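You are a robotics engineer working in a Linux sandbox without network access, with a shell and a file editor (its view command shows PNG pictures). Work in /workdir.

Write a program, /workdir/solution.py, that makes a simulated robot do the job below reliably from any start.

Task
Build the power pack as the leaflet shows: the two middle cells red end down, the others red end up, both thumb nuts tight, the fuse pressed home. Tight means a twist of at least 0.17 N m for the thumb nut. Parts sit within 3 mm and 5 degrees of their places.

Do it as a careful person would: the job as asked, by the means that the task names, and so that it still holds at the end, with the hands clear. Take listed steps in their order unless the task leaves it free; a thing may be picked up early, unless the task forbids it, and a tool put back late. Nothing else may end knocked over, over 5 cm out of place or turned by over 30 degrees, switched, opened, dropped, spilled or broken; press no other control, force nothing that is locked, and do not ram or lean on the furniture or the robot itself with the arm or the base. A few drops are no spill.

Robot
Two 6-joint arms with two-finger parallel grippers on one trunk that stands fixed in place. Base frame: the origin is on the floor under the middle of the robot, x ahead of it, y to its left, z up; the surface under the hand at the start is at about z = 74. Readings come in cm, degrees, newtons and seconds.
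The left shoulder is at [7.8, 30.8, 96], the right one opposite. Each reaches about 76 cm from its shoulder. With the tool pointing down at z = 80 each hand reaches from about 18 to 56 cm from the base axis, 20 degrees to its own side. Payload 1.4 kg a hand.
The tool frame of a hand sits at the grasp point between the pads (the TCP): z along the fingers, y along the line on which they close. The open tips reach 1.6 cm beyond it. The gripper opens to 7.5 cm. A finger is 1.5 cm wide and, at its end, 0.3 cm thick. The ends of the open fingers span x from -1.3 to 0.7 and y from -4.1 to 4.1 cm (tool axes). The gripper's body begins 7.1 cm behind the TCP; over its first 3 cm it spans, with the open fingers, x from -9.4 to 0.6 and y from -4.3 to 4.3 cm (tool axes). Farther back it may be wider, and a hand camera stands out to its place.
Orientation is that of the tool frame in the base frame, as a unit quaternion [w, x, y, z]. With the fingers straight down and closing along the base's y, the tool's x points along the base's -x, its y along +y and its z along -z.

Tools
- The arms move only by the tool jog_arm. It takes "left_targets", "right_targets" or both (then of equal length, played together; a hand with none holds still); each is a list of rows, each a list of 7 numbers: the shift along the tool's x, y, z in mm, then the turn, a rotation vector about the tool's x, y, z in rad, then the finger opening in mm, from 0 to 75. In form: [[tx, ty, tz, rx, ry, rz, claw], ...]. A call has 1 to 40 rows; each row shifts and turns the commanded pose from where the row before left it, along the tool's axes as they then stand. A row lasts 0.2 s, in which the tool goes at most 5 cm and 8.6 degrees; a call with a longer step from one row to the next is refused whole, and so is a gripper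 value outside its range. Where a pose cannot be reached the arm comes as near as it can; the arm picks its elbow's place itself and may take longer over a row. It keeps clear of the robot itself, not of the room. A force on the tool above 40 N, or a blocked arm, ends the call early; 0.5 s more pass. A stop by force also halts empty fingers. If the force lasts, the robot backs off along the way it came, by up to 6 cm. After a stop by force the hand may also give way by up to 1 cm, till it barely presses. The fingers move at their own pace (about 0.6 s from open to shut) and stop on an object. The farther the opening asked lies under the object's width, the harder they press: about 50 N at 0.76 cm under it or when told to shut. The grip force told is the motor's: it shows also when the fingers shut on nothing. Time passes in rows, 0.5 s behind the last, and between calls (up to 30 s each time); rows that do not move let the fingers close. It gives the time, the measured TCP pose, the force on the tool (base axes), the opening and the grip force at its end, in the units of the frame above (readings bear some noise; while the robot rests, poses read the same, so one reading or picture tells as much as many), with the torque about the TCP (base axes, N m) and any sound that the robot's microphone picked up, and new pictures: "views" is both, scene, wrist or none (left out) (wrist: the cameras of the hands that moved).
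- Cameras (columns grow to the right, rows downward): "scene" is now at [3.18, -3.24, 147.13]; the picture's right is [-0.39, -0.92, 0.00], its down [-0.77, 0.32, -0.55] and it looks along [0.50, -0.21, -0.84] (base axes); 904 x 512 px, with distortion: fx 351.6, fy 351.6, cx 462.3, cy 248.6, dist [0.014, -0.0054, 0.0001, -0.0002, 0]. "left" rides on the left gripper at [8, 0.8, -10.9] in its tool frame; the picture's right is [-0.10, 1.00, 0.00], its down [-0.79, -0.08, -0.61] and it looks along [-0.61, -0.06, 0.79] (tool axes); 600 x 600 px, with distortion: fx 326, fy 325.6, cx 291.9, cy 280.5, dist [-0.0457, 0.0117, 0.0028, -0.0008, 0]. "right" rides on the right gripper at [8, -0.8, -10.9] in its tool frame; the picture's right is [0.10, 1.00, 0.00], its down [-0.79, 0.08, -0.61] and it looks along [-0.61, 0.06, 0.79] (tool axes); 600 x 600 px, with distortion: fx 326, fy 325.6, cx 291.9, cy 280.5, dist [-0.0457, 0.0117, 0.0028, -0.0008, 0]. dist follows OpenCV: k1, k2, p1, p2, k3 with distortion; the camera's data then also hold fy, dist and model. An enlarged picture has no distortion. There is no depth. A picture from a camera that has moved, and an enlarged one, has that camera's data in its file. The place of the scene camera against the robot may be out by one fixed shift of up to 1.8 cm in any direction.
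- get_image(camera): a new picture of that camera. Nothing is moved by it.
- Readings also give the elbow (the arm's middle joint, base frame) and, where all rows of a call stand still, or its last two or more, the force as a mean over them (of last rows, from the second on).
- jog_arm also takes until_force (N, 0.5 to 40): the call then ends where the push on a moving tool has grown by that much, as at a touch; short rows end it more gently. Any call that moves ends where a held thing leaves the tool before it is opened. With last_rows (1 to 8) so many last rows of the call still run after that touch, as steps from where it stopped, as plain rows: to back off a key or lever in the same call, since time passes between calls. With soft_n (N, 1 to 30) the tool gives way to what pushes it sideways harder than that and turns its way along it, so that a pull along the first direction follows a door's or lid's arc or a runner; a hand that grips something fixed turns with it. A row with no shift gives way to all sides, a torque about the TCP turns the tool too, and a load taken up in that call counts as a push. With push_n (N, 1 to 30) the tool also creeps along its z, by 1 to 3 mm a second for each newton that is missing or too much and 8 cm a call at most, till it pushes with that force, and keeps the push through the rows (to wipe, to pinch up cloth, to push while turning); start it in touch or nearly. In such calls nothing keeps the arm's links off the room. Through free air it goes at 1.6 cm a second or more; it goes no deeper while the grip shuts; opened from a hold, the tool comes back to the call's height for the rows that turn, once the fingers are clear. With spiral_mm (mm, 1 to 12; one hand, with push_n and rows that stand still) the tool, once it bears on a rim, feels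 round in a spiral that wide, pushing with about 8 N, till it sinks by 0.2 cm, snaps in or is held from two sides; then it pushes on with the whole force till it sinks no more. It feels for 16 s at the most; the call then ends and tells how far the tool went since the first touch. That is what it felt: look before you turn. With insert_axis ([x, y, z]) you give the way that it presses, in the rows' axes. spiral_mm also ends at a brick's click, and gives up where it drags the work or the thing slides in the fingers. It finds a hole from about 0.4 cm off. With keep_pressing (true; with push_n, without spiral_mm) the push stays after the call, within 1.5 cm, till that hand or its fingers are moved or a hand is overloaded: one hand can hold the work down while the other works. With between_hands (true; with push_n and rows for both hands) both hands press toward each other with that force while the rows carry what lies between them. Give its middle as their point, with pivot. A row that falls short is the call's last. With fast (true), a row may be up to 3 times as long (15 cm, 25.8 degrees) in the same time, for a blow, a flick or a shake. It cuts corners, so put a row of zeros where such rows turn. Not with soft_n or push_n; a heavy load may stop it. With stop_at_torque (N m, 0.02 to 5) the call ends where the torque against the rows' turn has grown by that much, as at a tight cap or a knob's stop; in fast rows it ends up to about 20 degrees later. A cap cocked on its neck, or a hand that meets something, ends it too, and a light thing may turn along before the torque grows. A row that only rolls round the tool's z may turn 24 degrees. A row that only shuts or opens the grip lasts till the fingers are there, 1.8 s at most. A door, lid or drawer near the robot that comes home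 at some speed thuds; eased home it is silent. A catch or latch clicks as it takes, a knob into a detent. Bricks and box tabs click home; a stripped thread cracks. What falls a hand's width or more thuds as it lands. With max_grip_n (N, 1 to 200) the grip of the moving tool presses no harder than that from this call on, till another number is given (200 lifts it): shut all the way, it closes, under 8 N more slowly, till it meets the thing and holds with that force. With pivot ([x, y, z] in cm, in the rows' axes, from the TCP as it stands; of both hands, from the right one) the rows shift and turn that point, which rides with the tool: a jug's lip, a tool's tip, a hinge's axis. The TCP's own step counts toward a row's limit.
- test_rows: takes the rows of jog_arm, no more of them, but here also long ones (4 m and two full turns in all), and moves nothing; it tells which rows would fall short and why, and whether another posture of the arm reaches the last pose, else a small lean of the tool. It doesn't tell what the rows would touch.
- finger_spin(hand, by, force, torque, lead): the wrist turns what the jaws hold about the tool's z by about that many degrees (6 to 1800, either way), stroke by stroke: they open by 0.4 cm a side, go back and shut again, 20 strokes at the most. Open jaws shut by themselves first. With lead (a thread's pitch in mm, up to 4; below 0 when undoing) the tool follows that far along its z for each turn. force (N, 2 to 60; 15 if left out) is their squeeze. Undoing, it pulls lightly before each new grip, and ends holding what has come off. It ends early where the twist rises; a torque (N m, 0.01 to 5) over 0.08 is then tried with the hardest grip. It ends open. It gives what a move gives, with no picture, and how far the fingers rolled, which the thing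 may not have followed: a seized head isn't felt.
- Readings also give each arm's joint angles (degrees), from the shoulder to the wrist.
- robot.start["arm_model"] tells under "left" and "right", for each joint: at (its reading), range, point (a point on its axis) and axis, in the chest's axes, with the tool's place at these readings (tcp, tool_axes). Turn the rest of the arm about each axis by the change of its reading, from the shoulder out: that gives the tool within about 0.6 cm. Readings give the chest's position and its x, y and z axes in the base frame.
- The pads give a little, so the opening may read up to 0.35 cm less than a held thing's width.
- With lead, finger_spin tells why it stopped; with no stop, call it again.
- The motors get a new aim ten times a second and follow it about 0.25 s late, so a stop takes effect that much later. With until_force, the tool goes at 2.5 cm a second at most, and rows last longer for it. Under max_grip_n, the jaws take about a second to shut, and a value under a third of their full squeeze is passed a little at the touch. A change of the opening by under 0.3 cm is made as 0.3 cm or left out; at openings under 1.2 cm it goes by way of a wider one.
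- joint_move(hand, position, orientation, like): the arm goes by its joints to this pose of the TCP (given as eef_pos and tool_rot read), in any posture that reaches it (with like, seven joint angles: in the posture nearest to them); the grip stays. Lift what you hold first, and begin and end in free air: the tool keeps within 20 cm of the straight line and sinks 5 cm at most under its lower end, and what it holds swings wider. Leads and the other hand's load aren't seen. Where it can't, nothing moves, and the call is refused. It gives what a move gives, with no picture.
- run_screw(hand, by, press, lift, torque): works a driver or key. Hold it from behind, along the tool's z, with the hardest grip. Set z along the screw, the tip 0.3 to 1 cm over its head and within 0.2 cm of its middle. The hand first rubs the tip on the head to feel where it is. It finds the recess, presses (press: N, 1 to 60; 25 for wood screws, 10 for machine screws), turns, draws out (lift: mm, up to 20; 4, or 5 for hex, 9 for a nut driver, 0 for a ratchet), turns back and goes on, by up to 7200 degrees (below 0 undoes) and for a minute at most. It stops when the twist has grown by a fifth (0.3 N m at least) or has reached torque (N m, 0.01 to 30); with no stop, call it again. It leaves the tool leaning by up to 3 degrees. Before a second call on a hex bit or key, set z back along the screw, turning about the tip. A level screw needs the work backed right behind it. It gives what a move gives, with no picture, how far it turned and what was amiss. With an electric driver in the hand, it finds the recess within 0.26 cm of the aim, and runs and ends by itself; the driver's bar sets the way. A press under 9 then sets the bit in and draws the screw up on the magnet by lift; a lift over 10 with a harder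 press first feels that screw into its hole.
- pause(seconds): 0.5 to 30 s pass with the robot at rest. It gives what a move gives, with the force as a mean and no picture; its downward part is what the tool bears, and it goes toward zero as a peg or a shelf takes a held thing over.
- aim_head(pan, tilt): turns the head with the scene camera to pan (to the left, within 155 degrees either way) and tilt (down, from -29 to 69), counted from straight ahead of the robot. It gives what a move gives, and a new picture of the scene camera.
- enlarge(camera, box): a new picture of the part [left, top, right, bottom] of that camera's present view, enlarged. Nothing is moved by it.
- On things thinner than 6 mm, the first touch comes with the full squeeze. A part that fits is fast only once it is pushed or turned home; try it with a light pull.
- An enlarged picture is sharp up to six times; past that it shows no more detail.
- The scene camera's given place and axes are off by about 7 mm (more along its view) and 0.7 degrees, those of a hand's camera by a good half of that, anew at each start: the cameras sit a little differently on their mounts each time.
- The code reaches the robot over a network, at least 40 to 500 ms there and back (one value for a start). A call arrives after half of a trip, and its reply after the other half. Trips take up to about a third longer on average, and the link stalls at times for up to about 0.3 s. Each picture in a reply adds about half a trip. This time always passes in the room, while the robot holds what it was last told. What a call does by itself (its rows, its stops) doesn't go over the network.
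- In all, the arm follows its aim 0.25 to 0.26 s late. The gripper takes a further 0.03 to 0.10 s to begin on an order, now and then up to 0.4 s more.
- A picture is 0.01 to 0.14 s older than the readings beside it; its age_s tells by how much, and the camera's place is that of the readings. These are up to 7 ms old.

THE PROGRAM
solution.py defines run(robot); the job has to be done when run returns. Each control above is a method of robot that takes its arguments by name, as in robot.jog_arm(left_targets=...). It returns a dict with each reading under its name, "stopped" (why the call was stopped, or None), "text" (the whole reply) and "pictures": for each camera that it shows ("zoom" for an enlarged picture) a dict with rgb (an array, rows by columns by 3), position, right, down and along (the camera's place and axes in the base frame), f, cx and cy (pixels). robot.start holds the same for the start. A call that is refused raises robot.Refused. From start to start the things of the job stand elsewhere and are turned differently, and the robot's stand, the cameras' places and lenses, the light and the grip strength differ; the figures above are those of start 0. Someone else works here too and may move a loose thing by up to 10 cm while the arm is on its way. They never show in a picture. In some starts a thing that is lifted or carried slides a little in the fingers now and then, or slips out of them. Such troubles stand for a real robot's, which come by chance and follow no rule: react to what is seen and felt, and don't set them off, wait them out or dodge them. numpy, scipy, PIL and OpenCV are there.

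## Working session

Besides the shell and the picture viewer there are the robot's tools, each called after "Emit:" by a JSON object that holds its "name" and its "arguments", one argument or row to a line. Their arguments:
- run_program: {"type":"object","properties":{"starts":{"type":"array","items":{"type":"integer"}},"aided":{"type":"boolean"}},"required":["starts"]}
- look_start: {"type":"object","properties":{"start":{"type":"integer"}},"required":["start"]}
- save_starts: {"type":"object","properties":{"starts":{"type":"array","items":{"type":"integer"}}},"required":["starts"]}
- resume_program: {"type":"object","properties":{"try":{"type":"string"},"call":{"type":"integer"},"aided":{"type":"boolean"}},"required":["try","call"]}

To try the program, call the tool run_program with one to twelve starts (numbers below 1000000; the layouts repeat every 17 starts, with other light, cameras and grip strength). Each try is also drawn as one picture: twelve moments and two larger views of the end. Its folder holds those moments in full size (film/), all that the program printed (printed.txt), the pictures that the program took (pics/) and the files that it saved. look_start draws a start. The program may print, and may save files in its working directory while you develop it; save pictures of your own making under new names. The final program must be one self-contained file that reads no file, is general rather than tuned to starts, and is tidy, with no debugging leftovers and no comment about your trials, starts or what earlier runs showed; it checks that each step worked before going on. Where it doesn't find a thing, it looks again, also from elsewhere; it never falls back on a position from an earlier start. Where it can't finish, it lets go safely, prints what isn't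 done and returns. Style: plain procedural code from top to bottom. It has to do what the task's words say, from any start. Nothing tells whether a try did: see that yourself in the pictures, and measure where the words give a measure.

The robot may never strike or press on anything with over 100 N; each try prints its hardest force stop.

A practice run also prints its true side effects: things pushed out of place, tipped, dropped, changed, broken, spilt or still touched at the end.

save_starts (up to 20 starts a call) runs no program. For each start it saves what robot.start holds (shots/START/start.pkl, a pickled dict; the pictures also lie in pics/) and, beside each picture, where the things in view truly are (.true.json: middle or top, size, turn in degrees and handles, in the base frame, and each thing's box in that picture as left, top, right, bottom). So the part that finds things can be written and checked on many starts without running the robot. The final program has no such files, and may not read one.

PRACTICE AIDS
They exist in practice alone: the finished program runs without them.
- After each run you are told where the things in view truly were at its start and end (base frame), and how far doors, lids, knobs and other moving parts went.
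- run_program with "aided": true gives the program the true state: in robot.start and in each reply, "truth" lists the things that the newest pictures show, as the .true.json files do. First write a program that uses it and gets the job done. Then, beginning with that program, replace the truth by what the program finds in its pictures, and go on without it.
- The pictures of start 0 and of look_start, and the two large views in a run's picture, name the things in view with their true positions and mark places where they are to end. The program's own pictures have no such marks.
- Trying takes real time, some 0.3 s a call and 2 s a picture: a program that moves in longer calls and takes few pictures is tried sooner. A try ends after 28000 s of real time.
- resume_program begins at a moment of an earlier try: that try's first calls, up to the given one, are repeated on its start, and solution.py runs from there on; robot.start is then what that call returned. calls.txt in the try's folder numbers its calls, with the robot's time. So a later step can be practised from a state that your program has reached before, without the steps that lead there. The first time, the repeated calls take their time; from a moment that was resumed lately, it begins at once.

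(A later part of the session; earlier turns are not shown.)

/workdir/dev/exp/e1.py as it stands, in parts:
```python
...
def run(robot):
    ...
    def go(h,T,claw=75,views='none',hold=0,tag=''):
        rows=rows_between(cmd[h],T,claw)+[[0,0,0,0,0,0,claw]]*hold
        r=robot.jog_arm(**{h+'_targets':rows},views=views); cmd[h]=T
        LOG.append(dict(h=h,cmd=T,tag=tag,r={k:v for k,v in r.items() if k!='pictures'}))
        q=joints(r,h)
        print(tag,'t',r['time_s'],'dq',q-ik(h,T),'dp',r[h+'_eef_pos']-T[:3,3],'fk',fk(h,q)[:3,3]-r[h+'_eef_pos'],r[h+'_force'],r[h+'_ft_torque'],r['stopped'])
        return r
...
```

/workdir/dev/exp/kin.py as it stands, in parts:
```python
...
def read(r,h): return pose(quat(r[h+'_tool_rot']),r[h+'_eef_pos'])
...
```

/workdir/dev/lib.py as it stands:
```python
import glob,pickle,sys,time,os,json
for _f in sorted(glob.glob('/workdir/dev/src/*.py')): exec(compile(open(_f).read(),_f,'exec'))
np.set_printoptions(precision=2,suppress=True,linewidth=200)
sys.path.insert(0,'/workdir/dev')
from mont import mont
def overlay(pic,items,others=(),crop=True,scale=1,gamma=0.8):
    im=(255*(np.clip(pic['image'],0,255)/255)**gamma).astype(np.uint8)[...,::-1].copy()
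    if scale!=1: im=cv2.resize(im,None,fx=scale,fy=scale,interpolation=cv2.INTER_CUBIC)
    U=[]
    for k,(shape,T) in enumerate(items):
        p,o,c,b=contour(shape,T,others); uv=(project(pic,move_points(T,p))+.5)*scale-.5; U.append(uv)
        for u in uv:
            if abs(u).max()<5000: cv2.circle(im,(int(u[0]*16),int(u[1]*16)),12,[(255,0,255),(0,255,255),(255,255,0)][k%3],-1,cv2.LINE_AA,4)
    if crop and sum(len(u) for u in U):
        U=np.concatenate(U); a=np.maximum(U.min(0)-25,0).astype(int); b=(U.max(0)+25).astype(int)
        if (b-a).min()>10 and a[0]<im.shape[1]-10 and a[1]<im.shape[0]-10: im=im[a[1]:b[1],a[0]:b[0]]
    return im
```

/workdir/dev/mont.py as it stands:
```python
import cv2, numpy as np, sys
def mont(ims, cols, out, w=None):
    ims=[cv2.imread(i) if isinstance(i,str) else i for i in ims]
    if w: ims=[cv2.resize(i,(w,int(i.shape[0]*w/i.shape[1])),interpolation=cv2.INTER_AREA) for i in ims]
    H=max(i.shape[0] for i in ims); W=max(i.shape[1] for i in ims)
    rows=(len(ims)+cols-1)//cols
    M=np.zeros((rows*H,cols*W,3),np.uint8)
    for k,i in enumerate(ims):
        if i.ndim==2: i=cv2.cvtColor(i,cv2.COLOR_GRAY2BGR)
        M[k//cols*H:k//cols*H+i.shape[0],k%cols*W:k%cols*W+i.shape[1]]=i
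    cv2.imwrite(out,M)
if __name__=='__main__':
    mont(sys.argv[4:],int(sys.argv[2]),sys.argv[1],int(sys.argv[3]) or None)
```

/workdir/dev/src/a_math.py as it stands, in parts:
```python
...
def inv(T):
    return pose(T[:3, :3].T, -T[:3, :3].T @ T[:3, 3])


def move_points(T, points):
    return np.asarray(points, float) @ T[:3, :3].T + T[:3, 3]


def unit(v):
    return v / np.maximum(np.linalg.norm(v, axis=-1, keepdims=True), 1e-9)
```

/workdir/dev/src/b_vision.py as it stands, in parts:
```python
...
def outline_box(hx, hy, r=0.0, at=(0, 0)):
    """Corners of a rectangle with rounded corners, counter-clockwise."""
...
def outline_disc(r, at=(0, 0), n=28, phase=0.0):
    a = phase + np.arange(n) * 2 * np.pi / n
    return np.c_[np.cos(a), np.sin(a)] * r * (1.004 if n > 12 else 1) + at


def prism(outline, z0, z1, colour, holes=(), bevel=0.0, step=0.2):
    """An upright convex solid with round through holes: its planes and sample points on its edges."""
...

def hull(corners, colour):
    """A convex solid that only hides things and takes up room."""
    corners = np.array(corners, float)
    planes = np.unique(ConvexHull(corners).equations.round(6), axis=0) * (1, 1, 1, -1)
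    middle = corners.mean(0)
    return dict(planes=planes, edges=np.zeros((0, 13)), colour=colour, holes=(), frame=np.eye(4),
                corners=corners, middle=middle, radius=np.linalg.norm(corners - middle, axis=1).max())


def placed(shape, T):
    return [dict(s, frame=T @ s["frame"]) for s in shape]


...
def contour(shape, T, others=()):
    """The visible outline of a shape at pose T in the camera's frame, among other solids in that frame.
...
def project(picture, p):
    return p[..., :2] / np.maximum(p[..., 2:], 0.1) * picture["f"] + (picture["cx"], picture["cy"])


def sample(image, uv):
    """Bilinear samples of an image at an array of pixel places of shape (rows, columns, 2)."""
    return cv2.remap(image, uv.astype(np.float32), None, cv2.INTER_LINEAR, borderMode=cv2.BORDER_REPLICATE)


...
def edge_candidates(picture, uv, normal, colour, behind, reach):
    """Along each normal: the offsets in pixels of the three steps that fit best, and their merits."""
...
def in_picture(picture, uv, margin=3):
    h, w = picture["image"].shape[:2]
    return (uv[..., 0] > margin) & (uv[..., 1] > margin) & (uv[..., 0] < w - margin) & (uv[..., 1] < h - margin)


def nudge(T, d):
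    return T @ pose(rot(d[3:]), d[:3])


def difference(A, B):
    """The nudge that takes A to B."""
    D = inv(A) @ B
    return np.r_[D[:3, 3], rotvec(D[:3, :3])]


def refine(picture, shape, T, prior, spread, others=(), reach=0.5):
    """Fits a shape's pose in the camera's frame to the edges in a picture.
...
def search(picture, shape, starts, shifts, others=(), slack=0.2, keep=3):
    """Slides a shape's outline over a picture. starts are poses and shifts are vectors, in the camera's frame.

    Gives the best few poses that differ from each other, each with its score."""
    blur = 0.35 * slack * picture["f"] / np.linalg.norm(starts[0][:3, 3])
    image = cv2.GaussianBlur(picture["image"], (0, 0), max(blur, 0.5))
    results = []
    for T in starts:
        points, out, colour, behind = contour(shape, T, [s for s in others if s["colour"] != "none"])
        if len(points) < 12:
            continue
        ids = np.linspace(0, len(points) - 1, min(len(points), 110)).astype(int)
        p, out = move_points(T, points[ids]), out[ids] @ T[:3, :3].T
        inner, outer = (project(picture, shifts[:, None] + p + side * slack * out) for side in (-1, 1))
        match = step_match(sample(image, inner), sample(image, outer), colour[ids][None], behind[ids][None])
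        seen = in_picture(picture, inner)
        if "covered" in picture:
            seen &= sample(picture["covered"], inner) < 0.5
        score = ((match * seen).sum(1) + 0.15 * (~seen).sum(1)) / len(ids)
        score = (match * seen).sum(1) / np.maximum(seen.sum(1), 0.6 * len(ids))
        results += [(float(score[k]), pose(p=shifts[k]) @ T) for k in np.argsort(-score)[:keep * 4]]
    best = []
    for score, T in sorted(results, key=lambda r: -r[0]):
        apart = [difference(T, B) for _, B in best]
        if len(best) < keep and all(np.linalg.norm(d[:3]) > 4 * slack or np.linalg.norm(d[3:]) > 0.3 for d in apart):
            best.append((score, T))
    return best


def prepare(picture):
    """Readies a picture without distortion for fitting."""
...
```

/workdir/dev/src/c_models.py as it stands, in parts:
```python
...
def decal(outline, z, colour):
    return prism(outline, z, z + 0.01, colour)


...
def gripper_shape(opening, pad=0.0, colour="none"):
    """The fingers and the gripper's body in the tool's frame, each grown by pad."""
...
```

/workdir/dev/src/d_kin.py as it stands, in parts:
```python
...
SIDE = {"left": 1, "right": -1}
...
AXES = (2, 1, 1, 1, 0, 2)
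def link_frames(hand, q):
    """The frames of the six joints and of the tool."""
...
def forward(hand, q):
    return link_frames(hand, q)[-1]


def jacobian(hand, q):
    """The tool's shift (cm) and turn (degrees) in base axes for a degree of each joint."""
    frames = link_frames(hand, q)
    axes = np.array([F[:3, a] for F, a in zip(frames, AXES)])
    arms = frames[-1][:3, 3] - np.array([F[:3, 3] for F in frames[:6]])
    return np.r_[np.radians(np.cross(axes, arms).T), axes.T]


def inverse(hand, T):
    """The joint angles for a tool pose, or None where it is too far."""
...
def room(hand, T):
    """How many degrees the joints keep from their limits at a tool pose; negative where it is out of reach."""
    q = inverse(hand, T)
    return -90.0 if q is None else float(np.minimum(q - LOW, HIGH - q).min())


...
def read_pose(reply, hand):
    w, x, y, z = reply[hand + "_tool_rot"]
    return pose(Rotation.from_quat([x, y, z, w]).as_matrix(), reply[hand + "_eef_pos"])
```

View /workdir/dev/a.png

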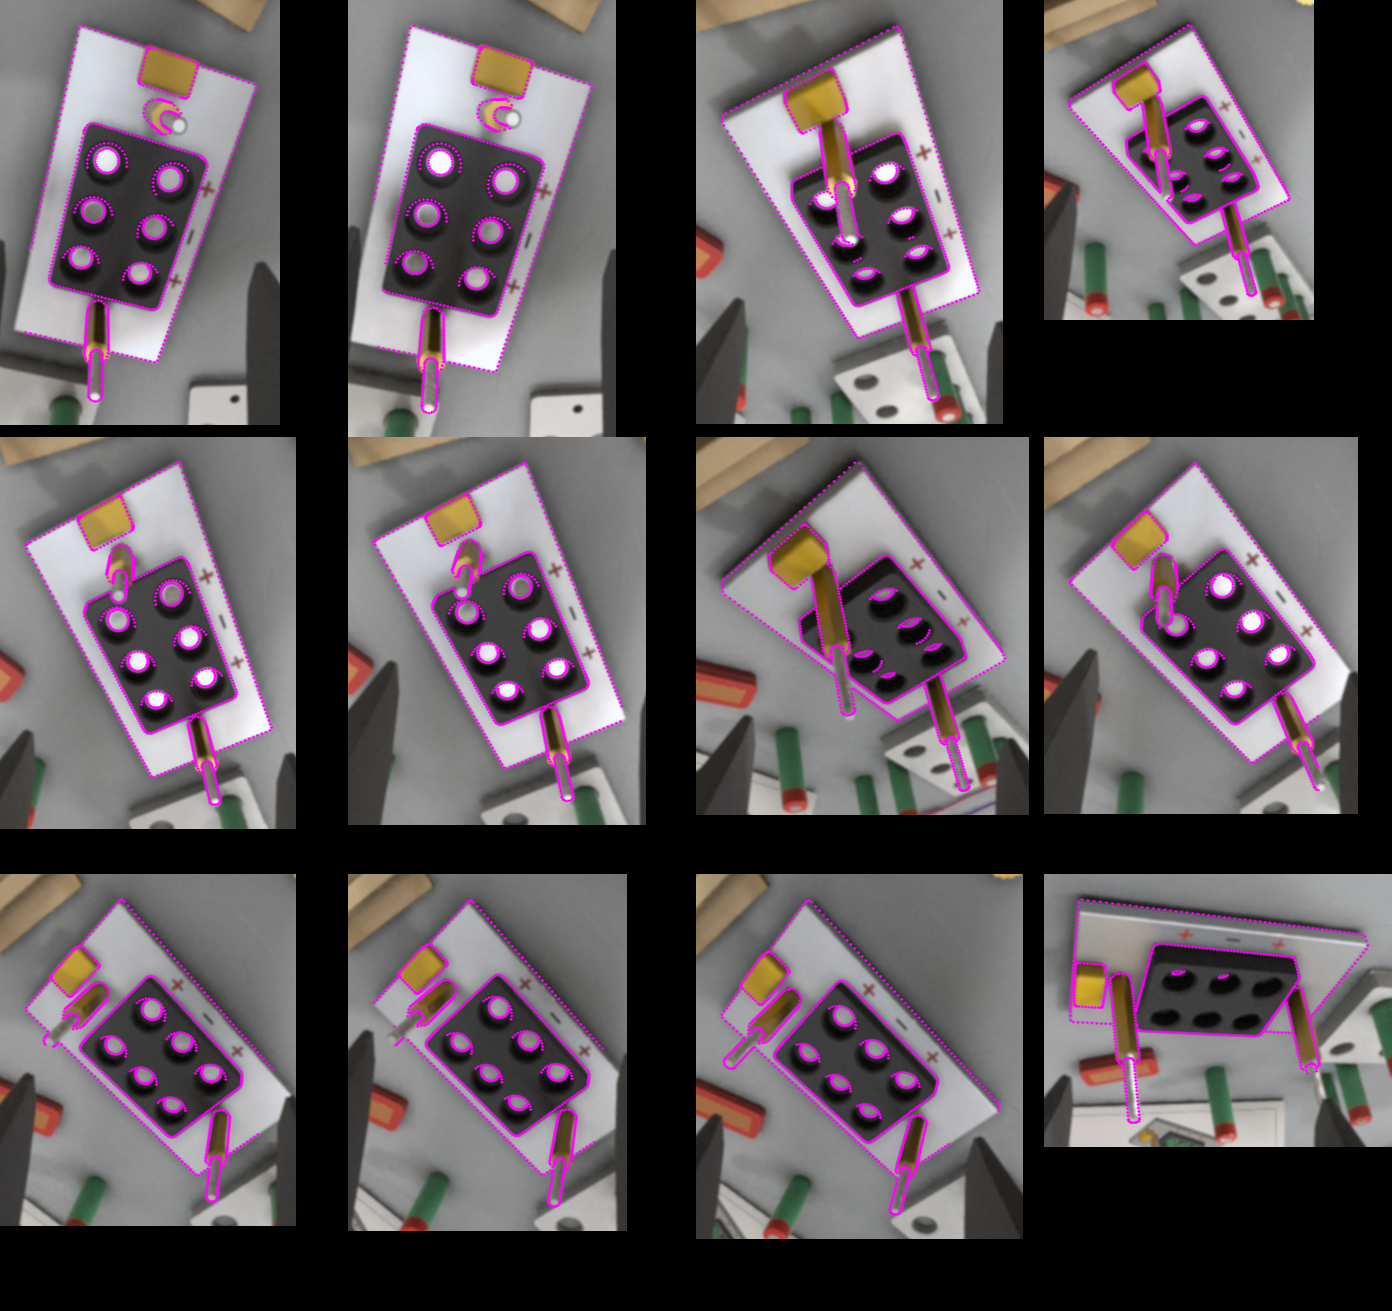

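```bash
cd /workdir/dev; cat > dims.py <<'EOF'
from lib import *
from scipy.spatial import cKDTree
def fit_dims(make,p0,views,free,iters=4,prior=0.1,spread=(2,2,2,5,5,5)):
    """views: list of dict(pic,T,G)."""
    p=dict(p0); names=list(free)
    for it in range(iters):
        S=make(p); P=[make({**p,n:p[n]+1e-3}) for n in names]
        A=np.eye(len(names)+1)/prior**2; b=np.array([(p0[n]-p[n])/prior**2 for n in names]+[0]); rs=[];sc=[]
        A[-1,-1]=1
        for v in views:
            pic=v['pic']; T,s,n=refine(pic,S,v['T'],v['T'],v.get('spread',spread),v['G'],reach=0.2); v['T']=T; sc.append(s)
            pts,out,c,bh=contour(S,T,v['G']); q=move_points(T,pts); uv=project(pic,q); k=in_picture(pic,uv)
            pts,out,c,bh,q,uv=[x[k] for x in (pts,out,c,bh,q,uv)]
            nr=unit(project(pic,q+0.01*out@T[:3,:3].T)-uv)
            off,m=edge_candidates(pic,uv,nr,c,bh,5); sig=max(1.2,0.04*pic['f']/T[2,3])
            w=m*np.exp(-.5*(off/sig)**2); j=w.argmax(1); r=off[np.arange(len(j)),j]; w=w.max(1); w=w/(w+.15)
            g=pic['f']/q[:,2:]*np.c_[nr,-(nr*q[:,:2]).sum(1)/q[:,2]]@T[:3,:3]
            Jp=np.c_[g,np.cross(pts,g)]; Jd=[]
            for S2 in P:
                p2=contour(S2,T,v['G'])[0]; d,i=cKDTree(p2).query(pts)
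                Jd.append(np.where(d<0.01,((p2[i]-pts)*g).sum(1)/1e-3,0))
            L=lambda s:sample(pic['image'],(uv+s*nr)[None])[0].sum(1)
            Jd.append(np.tanh(3*np.log((L(3)+20)/(L(-3)+20))))
            Jd=np.array(Jd).T; W=w[:,None]
            sp=np.array(v.get('spread',spread),float); sp[3:]=np.radians(sp[3:])
            Hpp=Jp.T@(W*Jp)+np.diag(1/sp**2); Hpd=Jp.T@(W*Jd); X=np.linalg.solve(Hpp,Hpd)
            A+=Jd.T@(W*Jd)-Hpd.T@X; b+=Jd.T@(w*r)-X.T@(Jp.T@(w*r)); rs.append(np.sqrt((w*r*r).sum()/w.sum()))
        d=np.linalg.solve(A,b)
        for n,x in zip(names,d): p[n]+=x
        print(it,'rms %.3f score %.3f bias px %.2f'%(np.mean(rs),np.mean(sc),d[-1]),{n:round(float(p[n]),3) for n in names})
    return p
EOF
cat > an2.py <<'EOF'
from dims import *
def make(p):
    S=[(i*p['col'],j*p['row']) for i in (0,-1,1) for j in (1,-1)]; PS=[(-p['post'],0),(p['post'],0)]
    B=[prism(outline_box(8.2, 4.5), 0, p['t'], "grey", bevel=p['b'], step=0.3),
        prism(outline_box(p['bx'], p['by'], p['br']), p['t'], p['bz'], "black", [(x, y, p['hr']) for x, y in S]),
        prism(outline_box(p['yx'], p['yy'], 0.15, (p['yc'], 0)), p['t'], p['yz'], "brass", bevel=0.12)]
    B += [decal(outline_disc(p['dr'], at), p['dz'], "white") for at in S]
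    B += [prism(outline_disc(p['hex'], at, 6,p['ph']), p['t'], p['hz'], "brass") for at in PS]
    B += [prism(outline_disc(p['rod'], at, 16), p['hz'], p['top'], "grey", bevel=0.08) for at in PS]
    B += [decal(outline_box(a,b,at=(x,p['my'])),p['t'],'red') for x in (-p['col'],p['col']) for a,b in ((p['ml'],p['mw']),(p['mw'],p['ml']))]
    return B
p0=dict(col=2.7,row=1.7,post=5.6,t=1.0,b=.08,bx=4.25,by=3.15,br=.4,bz=2.3,hr=.98,yx=.8,yy=1.2,yc=7.4,yz=2.2,dr=.6,dz=1.2,hex=.62,ph=0,hz=6.3,rod=.29,top=9.9,my=-3.82,ml=.43,mw=.1)
out=pickle.load(open('an1.pkl','rb')); V=[]
for run,res in out.items():
    L=pickle.load(open(f'/workdir/runs/{run}/log.pkl','rb'))
    for r in res:
        pic=prepare(L[r['i']]['r']['pictures']['zoom'])
        V.append(dict(pic=pic,T=r['T'],G=placed(gripper_shape(7.5,0.5),inv(pic['frame'])@r['tool']),r=r))
p=fit_dims(make,p0,V[::2],list(p0),iters=6)
S=make(p)
for v in V: v['r']['T']=refine(v['pic'],S,v['T'],v['T'],(2,2,2,5,5,5),v['G'],reach=0.3)[0]
pickle.dump(out,open('an2.pkl','wb'))
mont([overlay(v['pic'],[(S,v['r']['T'])],v['G'],scale=2) for v in (V[2],V[4])],2,'a.png')
EOF
time python3 an2.py
cat > an3.py <<'EOF'
from lib import *
from scipy.optimize import least_squares
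out=pickle.load(open('an2.pkl','rb'))
def grav(h,q):
    F=link_frames(h,q); m=[(1,(0,0,13),1.4),(2,(-5,0,12),1.0),(3,(0,0,5),.45),(4,(0,0,2),.4),(5,(0,0,7),.7)]
    t=np.zeros(6)
    for k,c,w in m:
        c=move_points(F[k],c)
        for j in range(k+1): t[j]+=np.cross(c-F[j][:3,3],(0,0,-w*.0981))@F[j][:3,AXES[j]]
    return t
for run,res in out.items():
  for h in SIDE:
    R=[r for r in res if r['h']==h]
    Q=[inverse(h,r['tool']) for r in R]; Gv=[grav(h,q) for q in Q]
    for mode in ('off','off+sag','off+sag+back'):
        def f(x):
            e=[]
            for r,q,g in zip(R,Q,Gv):
                dq=x[:6]+x[12:18]*g*('sag' in mode)-x[18:24]*np.sign(r['lead'])*('back' in mode)
                C=forward(h,q+dq)@nudge(inv(r['tool'])@r['frame'],np.r_[x[6:9],np.radians(x[9:12])])
                W=nudge(r['W'],np.r_[x[24:26],0,0,0,np.radians(x[26])])
                d=difference(C@r['T'],W); e+=[*d[:3]/.05,*np.degrees(d[3:])/.3]
            return np.r_[e,x[:6]/4,x[6:9]/.3,x[9:12]/.3,x[12:18]/.5,x[18:24]/.3,x[24:26]/.03,x[26]/.3]
        s=least_squares(f,np.zeros(27),loss='soft_l1'); e=s.fun[:6*len(R)].reshape(-1,6)
        print(run,h,mode,'rms mm',e[:,:3].std(0)*.5,'deg',e[:,3:].std(0)*.3)
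        if mode!='off': print('   off',s.x[:6],'cam',s.x[6:12],'sag',s.x[12:18],'back',s.x[18:24])
EOF
python3 an3.py | sed 's/  */ /g'
```

```text
0 rms 0.939 score 0.708 bias px 0.12 {'col': 2.721, 'row': 1.716, 'post': 5.638, 't': 1.129, 'b': 0.231, 'bx': 4.313, 'by': 3.117, 'br': 0.405, 'bz': 2.438, 'hr': 1.002, 'yx': 0.779, 'yy': 1.272, 'yc': 7.466, 'yz': 2.228, 'dr': 0.635, 'dz': 1.252, 'hex': 0.619, 'ph': 0.031, 'hz': 6.316, 'rod': 0.291, 'top': 9.963, 'my': -3.857, 'ml': 0.402, 'mw': 0.099}
1 rms 0.737 score 0.800 bias px 0.03 {'col': 2.724, 'row': 1.717, 'post': 5.645, 't': 1.114, 'b': 0.311, 'bx': 4.323, 'by': 3.112, 'br': 0.39, 'bz': 2.406, 'hr': 1.004, 'yx': 0.782, 'yy': 1.292, 'yc': 7.467, 'yz': 2.182, 'dr': 0.632, 'dz': 1.203, 'hex': 0.625, 'ph': 0.079, 'hz': 6.213, 'rod': 0.291, 'top': 9.887, 'my': -3.866, 'ml': 0.403, 'mw': 0.101}
2 rms 0.698 score 0.811 bias px 0.02 {'col': 2.724, 'row': 1.717, 'post': 5.649, 't': 1.118, 'b': 0.338, 'bx': 4.323, 'by': 3.111, 'br': 0.391, 'bz': 2.406, 'hr': 1.004, 'yx': 0.782, 'yy': 1.293, 'yc': 7.466, 'yz': 2.18, 'dr': 0.632, 'dz': 1.201, 'hex': 0.628, 'ph': 0.147, 'hz': 6.187, 'rod': 0.29, 'top': 9.873, 'my': -3.867, 'ml': 0.403, 'mw': 0.1}
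3 rms 0.685 score 0.816 bias px -0.00 {'col': 2.725, 'row': 1.717, 'post': 5.652, 't': 1.117, 'b': 0.344, 'bx': 4.324, 'by': 3.112, 'br': 0.392, 'bz': 2.406, 'hr': 1.003, 'yx': 0.782, 'yy': 1.293, 'yc': 7.466, 'yz': 2.18, 'dr': 0.631, 'dz': 1.2, 'hex': 0.631, 'ph': 0.25, 'hz': 6.184, 'rod': 0.29, 'top': 9.874, 'my': -3.867, 'ml': 0.404, 'mw': 0.102}
4 rms 0.662 score 0.824 bias px -0.03 {'col': 2.725, 'row': 1.717, 'post': 5.658, 't': 1.118, 'b': 0.347, 'bx': 4.327, 'by': 3.115, 'br': 0.395, 'bz': 2.404, 'hr': 1.001, 'yx': 0.783, 'yy': 1.294, 'yc': 7.466, 'yz': 2.18, 'dr': 0.629, 'dz': 1.199, 'hex': 0.639, 'ph': 0.373, 'hz': 6.182, 'rod': 0.29, 'top': 9.87, 'my': -3.869, 'ml': 0.406, 'mw': 0.102}
5 rms 0.631 score 0.836 bias px -0.07 {'col': 2.727, 'row': 1.718, 'post': 5.663, 't': 1.115, 'b': 0.346, 'bx': 4.332, 'by': 3.119, 'br': 0.398, 'bz': 2.4, 'hr': 0.998, 'yx': 0.783, 'yy': 1.296, 'yc': 7.469, 'yz': 2.177, 'dr': 0.627, 'dz': 1.194, 'hex': 0.648, 'ph': 0.458, 'hz': 6.178, 'rod': 0.29, 'top': 9.87, 'my': -3.872, 'ml': 0.407, 'mw': 0.103}
006_start14 left off rms mm [1.12 0.65 1.42] deg [0.36 0.26 0.15]
006_start14 left off+sag rms mm [1. 0.85 1.23] deg [0.38 0.43 0.15]
 off [-0.98 -3.99 6.59 -5.28 0.92 -2.14] cam [ 0.04 0.35 -0.1 0.27 0.18 0.12] sag [-0. 0.22 -0.5 0.47 1.77 -0. ] back [ 0. -0. 0. 0. -0. -0.]
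006_start14 left off+sag+back rms mm [0.47 0.6 1.15] deg [0.36 0.39 0.15]
 off [-1.04 -4.88 1. -4.69 0.79 -1.67] cam [0.1 0.21 0.03 0.23 0.08 0.03] sag [-0. 0.32 0.5 0.24 2.59 -0. ] back [-0.03 0.17 0.01 0.06 -0.16 -0.08]
006_start14 right off rms mm [0.87 1.1 1.01] deg [0.36 0.29 0.13]
006_start14 right off+sag rms mm [0.96 1.18 0.89] deg [0.23 0.4 0.13]
 off [-2.05 3.21 0.33 3.83 -1.07 -1.12] cam [ 0.07 0.15 -0.49 -0.07 -0.04 -0.05] sag [ 0. -0.13 -0.46 0.93 -0.56 -0. ] back [ 0. 0. -0. -0. 0. -0.]
006_start14 right off+sag+back rms mm [0.95 0.41 0.95] deg [0.23 0.34 0.07]
 off [-1.99 3. -1.32 3.97 -1.15 -0.74] cam [ 0.03 0.1 -0.43 -0.07 -0.04 -0.04] sag [-0. -0.11 -0.14 0.92 -0.58 0. ] back [ 0.06 0.09 0. 0.06 -0.13 -0.1 ]
006_start0 left off rms mm [1.26 0.57 1.47] deg [0.25 0.14 0.18]
006_start0 left off+sag rms mm [1.32 0.54 1.44] deg [0.24 0.16 0.18]
 off [-0.58 1.16 -0.35 0.89 -3.25 -0.82] cam [ 0.03 0.24 -0.7 0.33 0.15 0.09] sag [ 0. -0.02 -0.07 0.18 -0.12 -0. ] back [ 0. -0. -0. -0. -0. -0.]
006_start0 left off+sag+back rms mm [0.7 0.4 1.17] deg [0.21 0.2 0.17]
 off [-0.52 1.34 -1.95 1.24 -3.2 -0.75] cam [ 0.01 0.15 -0.63 0.21 0.24 0.16] sag [ 0. -0.02 0.15 0.35 0.07 -0. ] back [ 0.07 0.08 0. 0.08 -0.08 -0.02]
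006_start0 right off rms mm [0.42 0.74 1.06] deg [0.15 0.22 0.08]
006_start0 right off+sag rms mm [0.42 0.67 1. ] deg [0.21 0.18 0.08]
 off [ 1.14 -1.01 4.91 -2.54 1.35 -2.81] cam [ 0.38 0.55 -0.37 -0.28 -0.27 -0.37] sag [ 0. 0.04 -0.63 0.01 0.51 -0. ] back [-0. -0. -0. 0. -0. -0.]
006_start0 right off+sag+back rms mm [0.4 0.48 0.78] deg [0.22 0.17 0.08]
 off [ 1.17 -1.35 1.45 -2.19 1.35 -2.66] cam [ 0.4 0.46 -0.3 -0.31 -0.29 -0.42] sag [ 0. 0.07 -0.03 -0.06 0.8 0. ] back [ 0.07 0.04 0.07 -0. 0.04 -0.01]
real	0m50.716s
user	0m50.402s
sys	0m0.360s
```

View /workdir/dev/a.png

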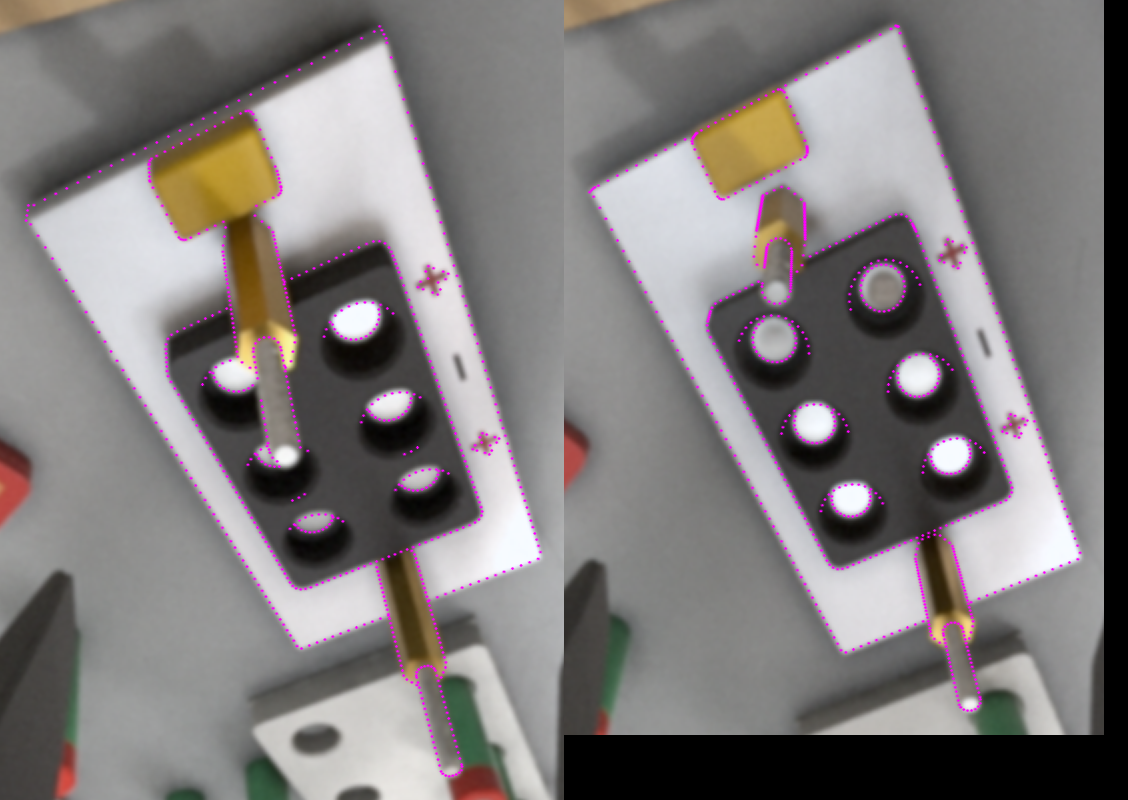

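```bash
cd /workdir/dev
cat > an4.py <<'EOF'
from dims import *
for run in ('004_start0','006_start14','006_start0'):
    L=pickle.load(open(f'/workdir/runs/{run}/log.pkl','rb'))
    for h in SIDE:
        X=[];Y=[]
        for l in L:
            if l['h']!=h or 'cmd' not in l or l['tag']=='pre': continue
            q=inverse(h,read_pose(l['r'],h)); c=l['cmd'] if l['cmd'].ndim==1 else inverse(h,l['cmd'])
            J=jacobian(h,q); tau=np.degrees(J[:3]).T@l['r'][h+'_force']/100+J[3:].T@l['r'][h+'_ft_torque']
            X.append(c-q);Y.append(tau)
        if not X: continue
        X=np.array(X);Y=np.array(Y)
        f=[np.polyfit(X[:,j],Y[:,j],1) for j in range(6)]
        print(run,h,'Nm/rad',np.degrees([a[0] for a in f]),'bias',np.array([a[1] for a in f]),'res',np.array([np.std(Y[:,j]-np.polyval(f[j],X[:,j])) for j in range(6)]))
# base again
exec(open('an2.py').read().split('p0=')[0].replace('prism(outline_box(8.2, 4.5), 0, p[\'t\'], "grey", bevel=p[\'b\'], step=0.3)','prism(outline_box(p["px"], p["py"]), p["t"]-.01, p["t"], "white", step=0.3)'))
p0=dict(col=2.7,row=1.7,post=5.6,t=1.1,px=8.15,py=4.45,bx=4.3,by=3.1,br=.4,bz=2.4,hr=.98,yx=.78,yy=1.28,yc=7.4,yz=2.2,dr=.62,dz=1.2,hex=.65,ph=.5236,hz=6.2,rod=.29,top=9.9,my=-3.84,ml=.41,mw=.1)
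out=pickle.load(open('an2.pkl','rb')); V=[]
for run,res in out.items():
    L=pickle.load(open(f'/workdir/runs/{run}/log.pkl','rb'))
    for r in res:
        pic=prepare(L[r['i']]['r']['pictures']['zoom'])
        V.append(dict(pic=pic,T=r['T'],G=placed(gripper_shape(7.5,0.5),inv(pic['frame'])@r['tool']),r=r))
p=fit_dims(make,p0,V[::2],[k for k in p0 if k not in('col','top','ph')],iters=3)
S=make(p)
for v in V: v['r']['T']=refine(v['pic'],S,v['T'],v['T'],(2,2,2,5,5,5),v['G'],reach=0.3)[0]
pickle.dump(out,open('an2.pkl','wb'))
EOF
python3 an4.py | sed 's/  */ /g'; python3 an3.py | sed 's/  */ /g' | grep -v "off+sag rms" | awk 'NR%4!=2'
```

```text
004_start0 right Nm/rad [ 16.73 -5.45 -90.59 -37.71 0.55 -5.24] bias [-0.07 0.11 0.24 0.42 0. -0.03] res [0.22 0.57 0.68 0.58 0.1 0.07]
006_start14 left Nm/rad [-27.72 -39.13 -39.83 -10.49 5.34 -6.04] bias [-0.01 0.06 -0.02 -0.08 -0. 0.02] res [0.26 0.42 0.52 0.38 0.14 0.05]
006_start14 right Nm/rad [-41.88 -34.79 -27.71 -1.22 6.78 -8.07] bias [ 0.05 -0.1 -0.04 -0.08 -0.03 0.01] res [0.24 0.45 0.69 0.47 0.12 0.08]
006_start0 left Nm/rad [-61.26 -35.59 -55.91 -17.26 2.35 -5.68] bias [-0.18 0.17 0.22 0.19 0.04 -0.01] res [0.23 0.8 0.71 0.71 0.12 0.09]
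006_start0 right Nm/rad [-42.29 -34.17 -37.02 -4.69 0.32 -6.29] bias [ 0.09 -0.02 0.02 -0.05 -0.03 0.01] res [0.31 0.54 0.74 0.63 0.13 0.08]
0 rms 0.679 score 0.800 bias px -0.20 {'row': 1.694, 'post': 5.615, 't': 1.122, 'px': 8.13, 'py': 4.417, 'bx': 4.29, 'by': 3.076, 'br': 0.376, 'bz': 2.528, 'hr': 0.998, 'yx': 0.769, 'yy': 1.273, 'yc': 7.408, 'yz': 2.287, 'dr': 0.62, 'dz': 1.2, 'hex': 0.647, 'hz': 6.24, 'rod': 0.289, 'my': -3.801, 'ml': 0.414, 'mw': 0.108}
1 rms 0.625 score 0.814 bias px -0.21 {'row': 1.695, 'post': 5.621, 't': 1.124, 'px': 8.133, 'py': 4.413, 'bx': 4.29, 'by': 3.076, 'br': 0.368, 'bz': 2.553, 'hr': 1.004, 'yx': 0.766, 'yy': 1.272, 'yc': 7.413, 'yz': 2.308, 'dr': 0.679, 'dz': 1.164, 'hex': 0.647, 'hz': 6.252, 'rod': 0.289, 'my': -3.795, 'ml': 0.415, 'mw': 0.109}
2 rms 0.627 score 0.812 bias px -0.21 {'row': 1.694, 'post': 5.62, 't': 1.121, 'px': 8.132, 'py': 4.411, 'bx': 4.29, 'by': 3.077, 'br': 0.372, 'bz': 2.553, 'hr': 1.004, 'yx': 0.765, 'yy': 1.271, 'yc': 7.412, 'yz': 2.312, 'dr': 0.68, 'dz': 1.126, 'hex': 0.647, 'hz': 6.254, 'rod': 0.289, 'my': -3.793, 'ml': 0.415, 'mw': 0.109}
006_start14 left off rms mm [0.99 0.47 0.76] deg [0.25 0.16 0.12]
006_start14 left off+sag+back rms mm [0.4 0.43 0.4 ] deg [0.3 0.27 0.12]
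 off [-0.97 -4.5 1.78 -4.87 0.92 -1.51] cam [0.03 0.18 0.18 0.09 0.22 0.15] sag [-0. 0.27 0.39 -0.06 1.97 -0. ] back [-0. 0.1 0. 0.05 -0.13 -0.04]
006_start14 right off rms mm [0.77 0.99 0.65] deg [0.25 0.21 0.14]
006_start14 right off+sag+back rms mm [0.88 0.38 0.51] deg [0.2 0.36 0.1 ]
 off [-2.06 2.44 -2.16 3.77 -1.28 -0.99] cam [ 0.06 0.01 -0.17 -0.16 -0.11 -0.1 ] sag [ 0. -0.1 0.1 0.56 -0.59 -0. ] back [ 0.05 0.07 0.01 0.06 -0.1 -0.1 ]
006_start0 left off rms mm [0.99 0.57 0.88] deg [0.2 0.16 0.14]
006_start0 left off+sag+back rms mm [0.47 0.27 0.42] deg [0.18 0.12 0.12]
 off [-0.52 1.17 -1.89 1.06 -3.05 -0.52] cam [ 0.01 0.15 -0.39 0.29 0.35 0.21] sag [ 0. -0.02 0.17 0.46 -0.13 -0. ] back [ 0.06 0.1 0.02 0.02 -0.08 -0.01]
006_start0 right off rms mm [0.29 0.61 0.73] deg [0.18 0.15 0.08]
006_start0 right off+sag+back rms mm [0.3 0.43 0.35] deg [0.24 0.16 0.06]
 off [ 1.05 -1.6 1.06 -2.06 1.17 -2.64] cam [ 0.43 0.34 -0.09 -0.4 -0.36 -0.57] sag [-0. 0.09 0.01 0.1 0.9 -0. ] back [ 0.06 0.05 0.04 0.02 0.02 -0.03]
```

```bash
cd /workdir/dev; python3 - <<'EOF'
s=open('src/b_vision.py').read()
a=s.index('def hull('); b=s.index('def placed(')
s=s[:a]+'''def hull(corners, colour="none", step=0.15):
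    """A convex solid by its corners. Without a colour it only hides things and takes up room."""
    corners = np.array(corners, float)
    mesh = ConvexHull(corners)
    edges = []
    for face, others in enumerate(mesh.neighbors if colour != "none" else ()):
        for k, other in enumerate(others):
            n1, n2 = mesh.equations[[face, other], :3]
            a, b = corners[sorted(np.delete(mesh.simplices[face], k))]
            n = round(np.linalg.norm(b - a) / step) if face < other and n1 @ n2 < 0.9999 else 0
            edges += [np.r_[a + (b - a) * (i + 0.5) / n, unit(b - a), n1, n2, 0] for i in range(n)]
    planes = np.unique(mesh.equations.round(6), axis=0) * (1, 1, 1, -1)
    middle = corners.mean(0)
    return dict(planes=planes, edges=np.reshape(edges, (-1, 13)), colour=colour, holes=(), frame=np.eye(4),
                corners=corners, middle=middle, radius=np.linalg.norm(corners - middle, axis=1).max())


'''+s[b:]
s=s.replace('''        score = ((match * seen).sum(1) + 0.15 * (~seen).sum(1)) / len(ids)\n''','')
open('src/b_vision.py','w').write(s)
EOF
cat >> lib.py <<'EOF'
def undist(p,zoom=1.5,box=None):
    h,w=p['rgb'].shape[:2]; K=np.array([[p['f'],0,p['cx']],[0,p['fy'],p['cy']],[0,0,1]]); K2=K.copy(); K2[1,1]=p['f']; K2[:2]*=zoom
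    m=cv2.initUndistortRectifyMap(K,np.array(p['dist']),None,K2,(int(w*zoom),int(h*zoom)),cv2.CV_32FC1)
    return dict(p,rgb=cv2.remap(p['rgb'],*m,cv2.INTER_CUBIC),f=K2[0,0],cx=K2[0,2],cy=K2[1,2])
EOF
cat > an5.py <<'EOF'
from dims import *
def make(p):
    lv=[(1.6,p['a0'],p['a1'],p['at'],p['au']),(0,p['b0'],p['b1'],p['bt'],p['bu']),(-1.5,p['c0'],p['c1'],p['ct'],p['cu']),(-4,p['d0'],p['d1'],p['dt'],p['du'])]
    return [hull([(x,s*(3.745+y),z) for z,x0,x1,t,u in L for x,y in ((x0,0),(x1,0),(x0,u),(x1,t))],'black') for s in (-1,1) for L in zip(lv,lv[1:])]
p0=dict(a0=-.6,a1=.6,at=.25,au=.25,b0=-2.1,b1=.62,bt=.65,bu=.65,c0=-3.5,c1=.65,ct=1.2,cu=1.2,d0=-5.7,d1=.7,dt=2.4,du=2.4)
V=[];S=make(p0)
for s in range(17):
    d=pickle.load(open(f'/workdir/shots/{s}/start.pkl','rb'))
    for h in SIDE:
        pic=prepare(undist(d['pictures'][h])); T0=inv(pic['frame'])@read_pose(d,h)
        g=np.arange(-.8,.81,.1); sh=np.array([(a,b,c) for a in g for b in g for c in (-.5,0,.5)])
        T=search(pic,S,[T0],sh,slack=.12,keep=1)[0][1]
        T,sc,n=refine(pic,S,T,T0,(.5,.5,.5,.2,.2,.2))
        V.append(dict(pic=pic,T=T,T0=T0,G=[],spread=(.5,.5,.5,.02,.02,.02)))
p=fit_dims(make,p0,V,[k for k in p0 if k not in ('a1',)],iters=5,prior=.3)
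S=make(p);D=[]
for v in V:
    T,sc,n=refine(v['pic'],S,v['T'],v['T0'],(.5,.5,.5,.2,.2,.2),reach=.2); v['T']=T; D.append([*difference(v['T0'],T)[:3],sc])
D=np.array(D); print(D[[0,1,28,29]],D[::2].mean(0),D[1::2].mean(0),D.std(0),D[:,3].min())
mont([overlay(v['pic'],[(S,v['T'])],gamma=.6) for v in V[:4]],2,'a.png')
EOF
python3 an5.py | sed 's/  */ /g'
```

```text
0 rms 1.503 score 0.308 bias px 0.58 {'a0': -0.669, 'at': 0.286, 'au': 0.25, 'b0': -1.914, 'b1': 0.656, 'bt': 0.636, 'bu': 0.65, 'c0': -3.213, 'c1': 0.689, 'ct': 1.153, 'cu': 1.2, 'd0': -5.621, 'd1': 0.636, 'dt': 2.369, 'du': 2.363}
1 rms 1.397 score 0.370 bias px 0.65 {'a0': -0.647, 'at': 0.351, 'au': 0.25, 'b0': -1.918, 'b1': 0.698, 'bt': 0.61, 'bu': 0.65, 'c0': -2.865, 'c1': 0.736, 'ct': 1.113, 'cu': 1.2, 'd0': -5.573, 'd1': 0.608, 'dt': 2.347, 'du': 2.337}
2 rms 1.336 score 0.403 bias px 0.88 {'a0': -0.632, 'at': 0.393, 'au': 0.25, 'b0': -1.985, 'b1': 0.693, 'bt': 0.583, 'bu': 0.65, 'c0': -2.708, 'c1': 0.759, 'ct': 1.046, 'cu': 1.2, 'd0': -5.51, 'd1': 0.589, 'dt': 2.318, 'du': 2.298}
3 rms 1.330 score 0.412 bias px 0.96 {'a0': -0.733, 'at': 0.358, 'au': 0.25, 'b0': -2.084, 'b1': 0.639, 'bt': 0.574, 'bu': 0.65, 'c0': -2.774, 'c1': 0.77, 'ct': 0.959, 'cu': 1.2, 'd0': -5.423, 'd1': 0.574, 'dt': 2.259, 'du': 2.231}
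4 rms 1.336 score 0.419 bias px 0.83 {'a0': -0.904, 'at': 0.305, 'au': 0.25, 'b0': -2.218, 'b1': 0.583, 'bt': 0.565, 'bu': 0.65, 'c0': -2.95, 'c1': 0.769, 'ct': 0.885, 'cu': 1.2, 'd0': -5.344, 'd1': 0.566, 'dt': 2.192, 'du': 2.166}
[[ 0. -0. -1.08 0.28]
 [ 0.33 -0.42 -0.45 0.53]
 [ 0.35 -0.05 -1.26 0.48]
 [ 0.14 -0.03 -1.26 0.32]] [ 0.15 0.05 -0.83 0.45] [ 0.15 -0.08 -0.79 0.47] [0.28 0.27 0.35 0.08] 0.25321538974341284
```

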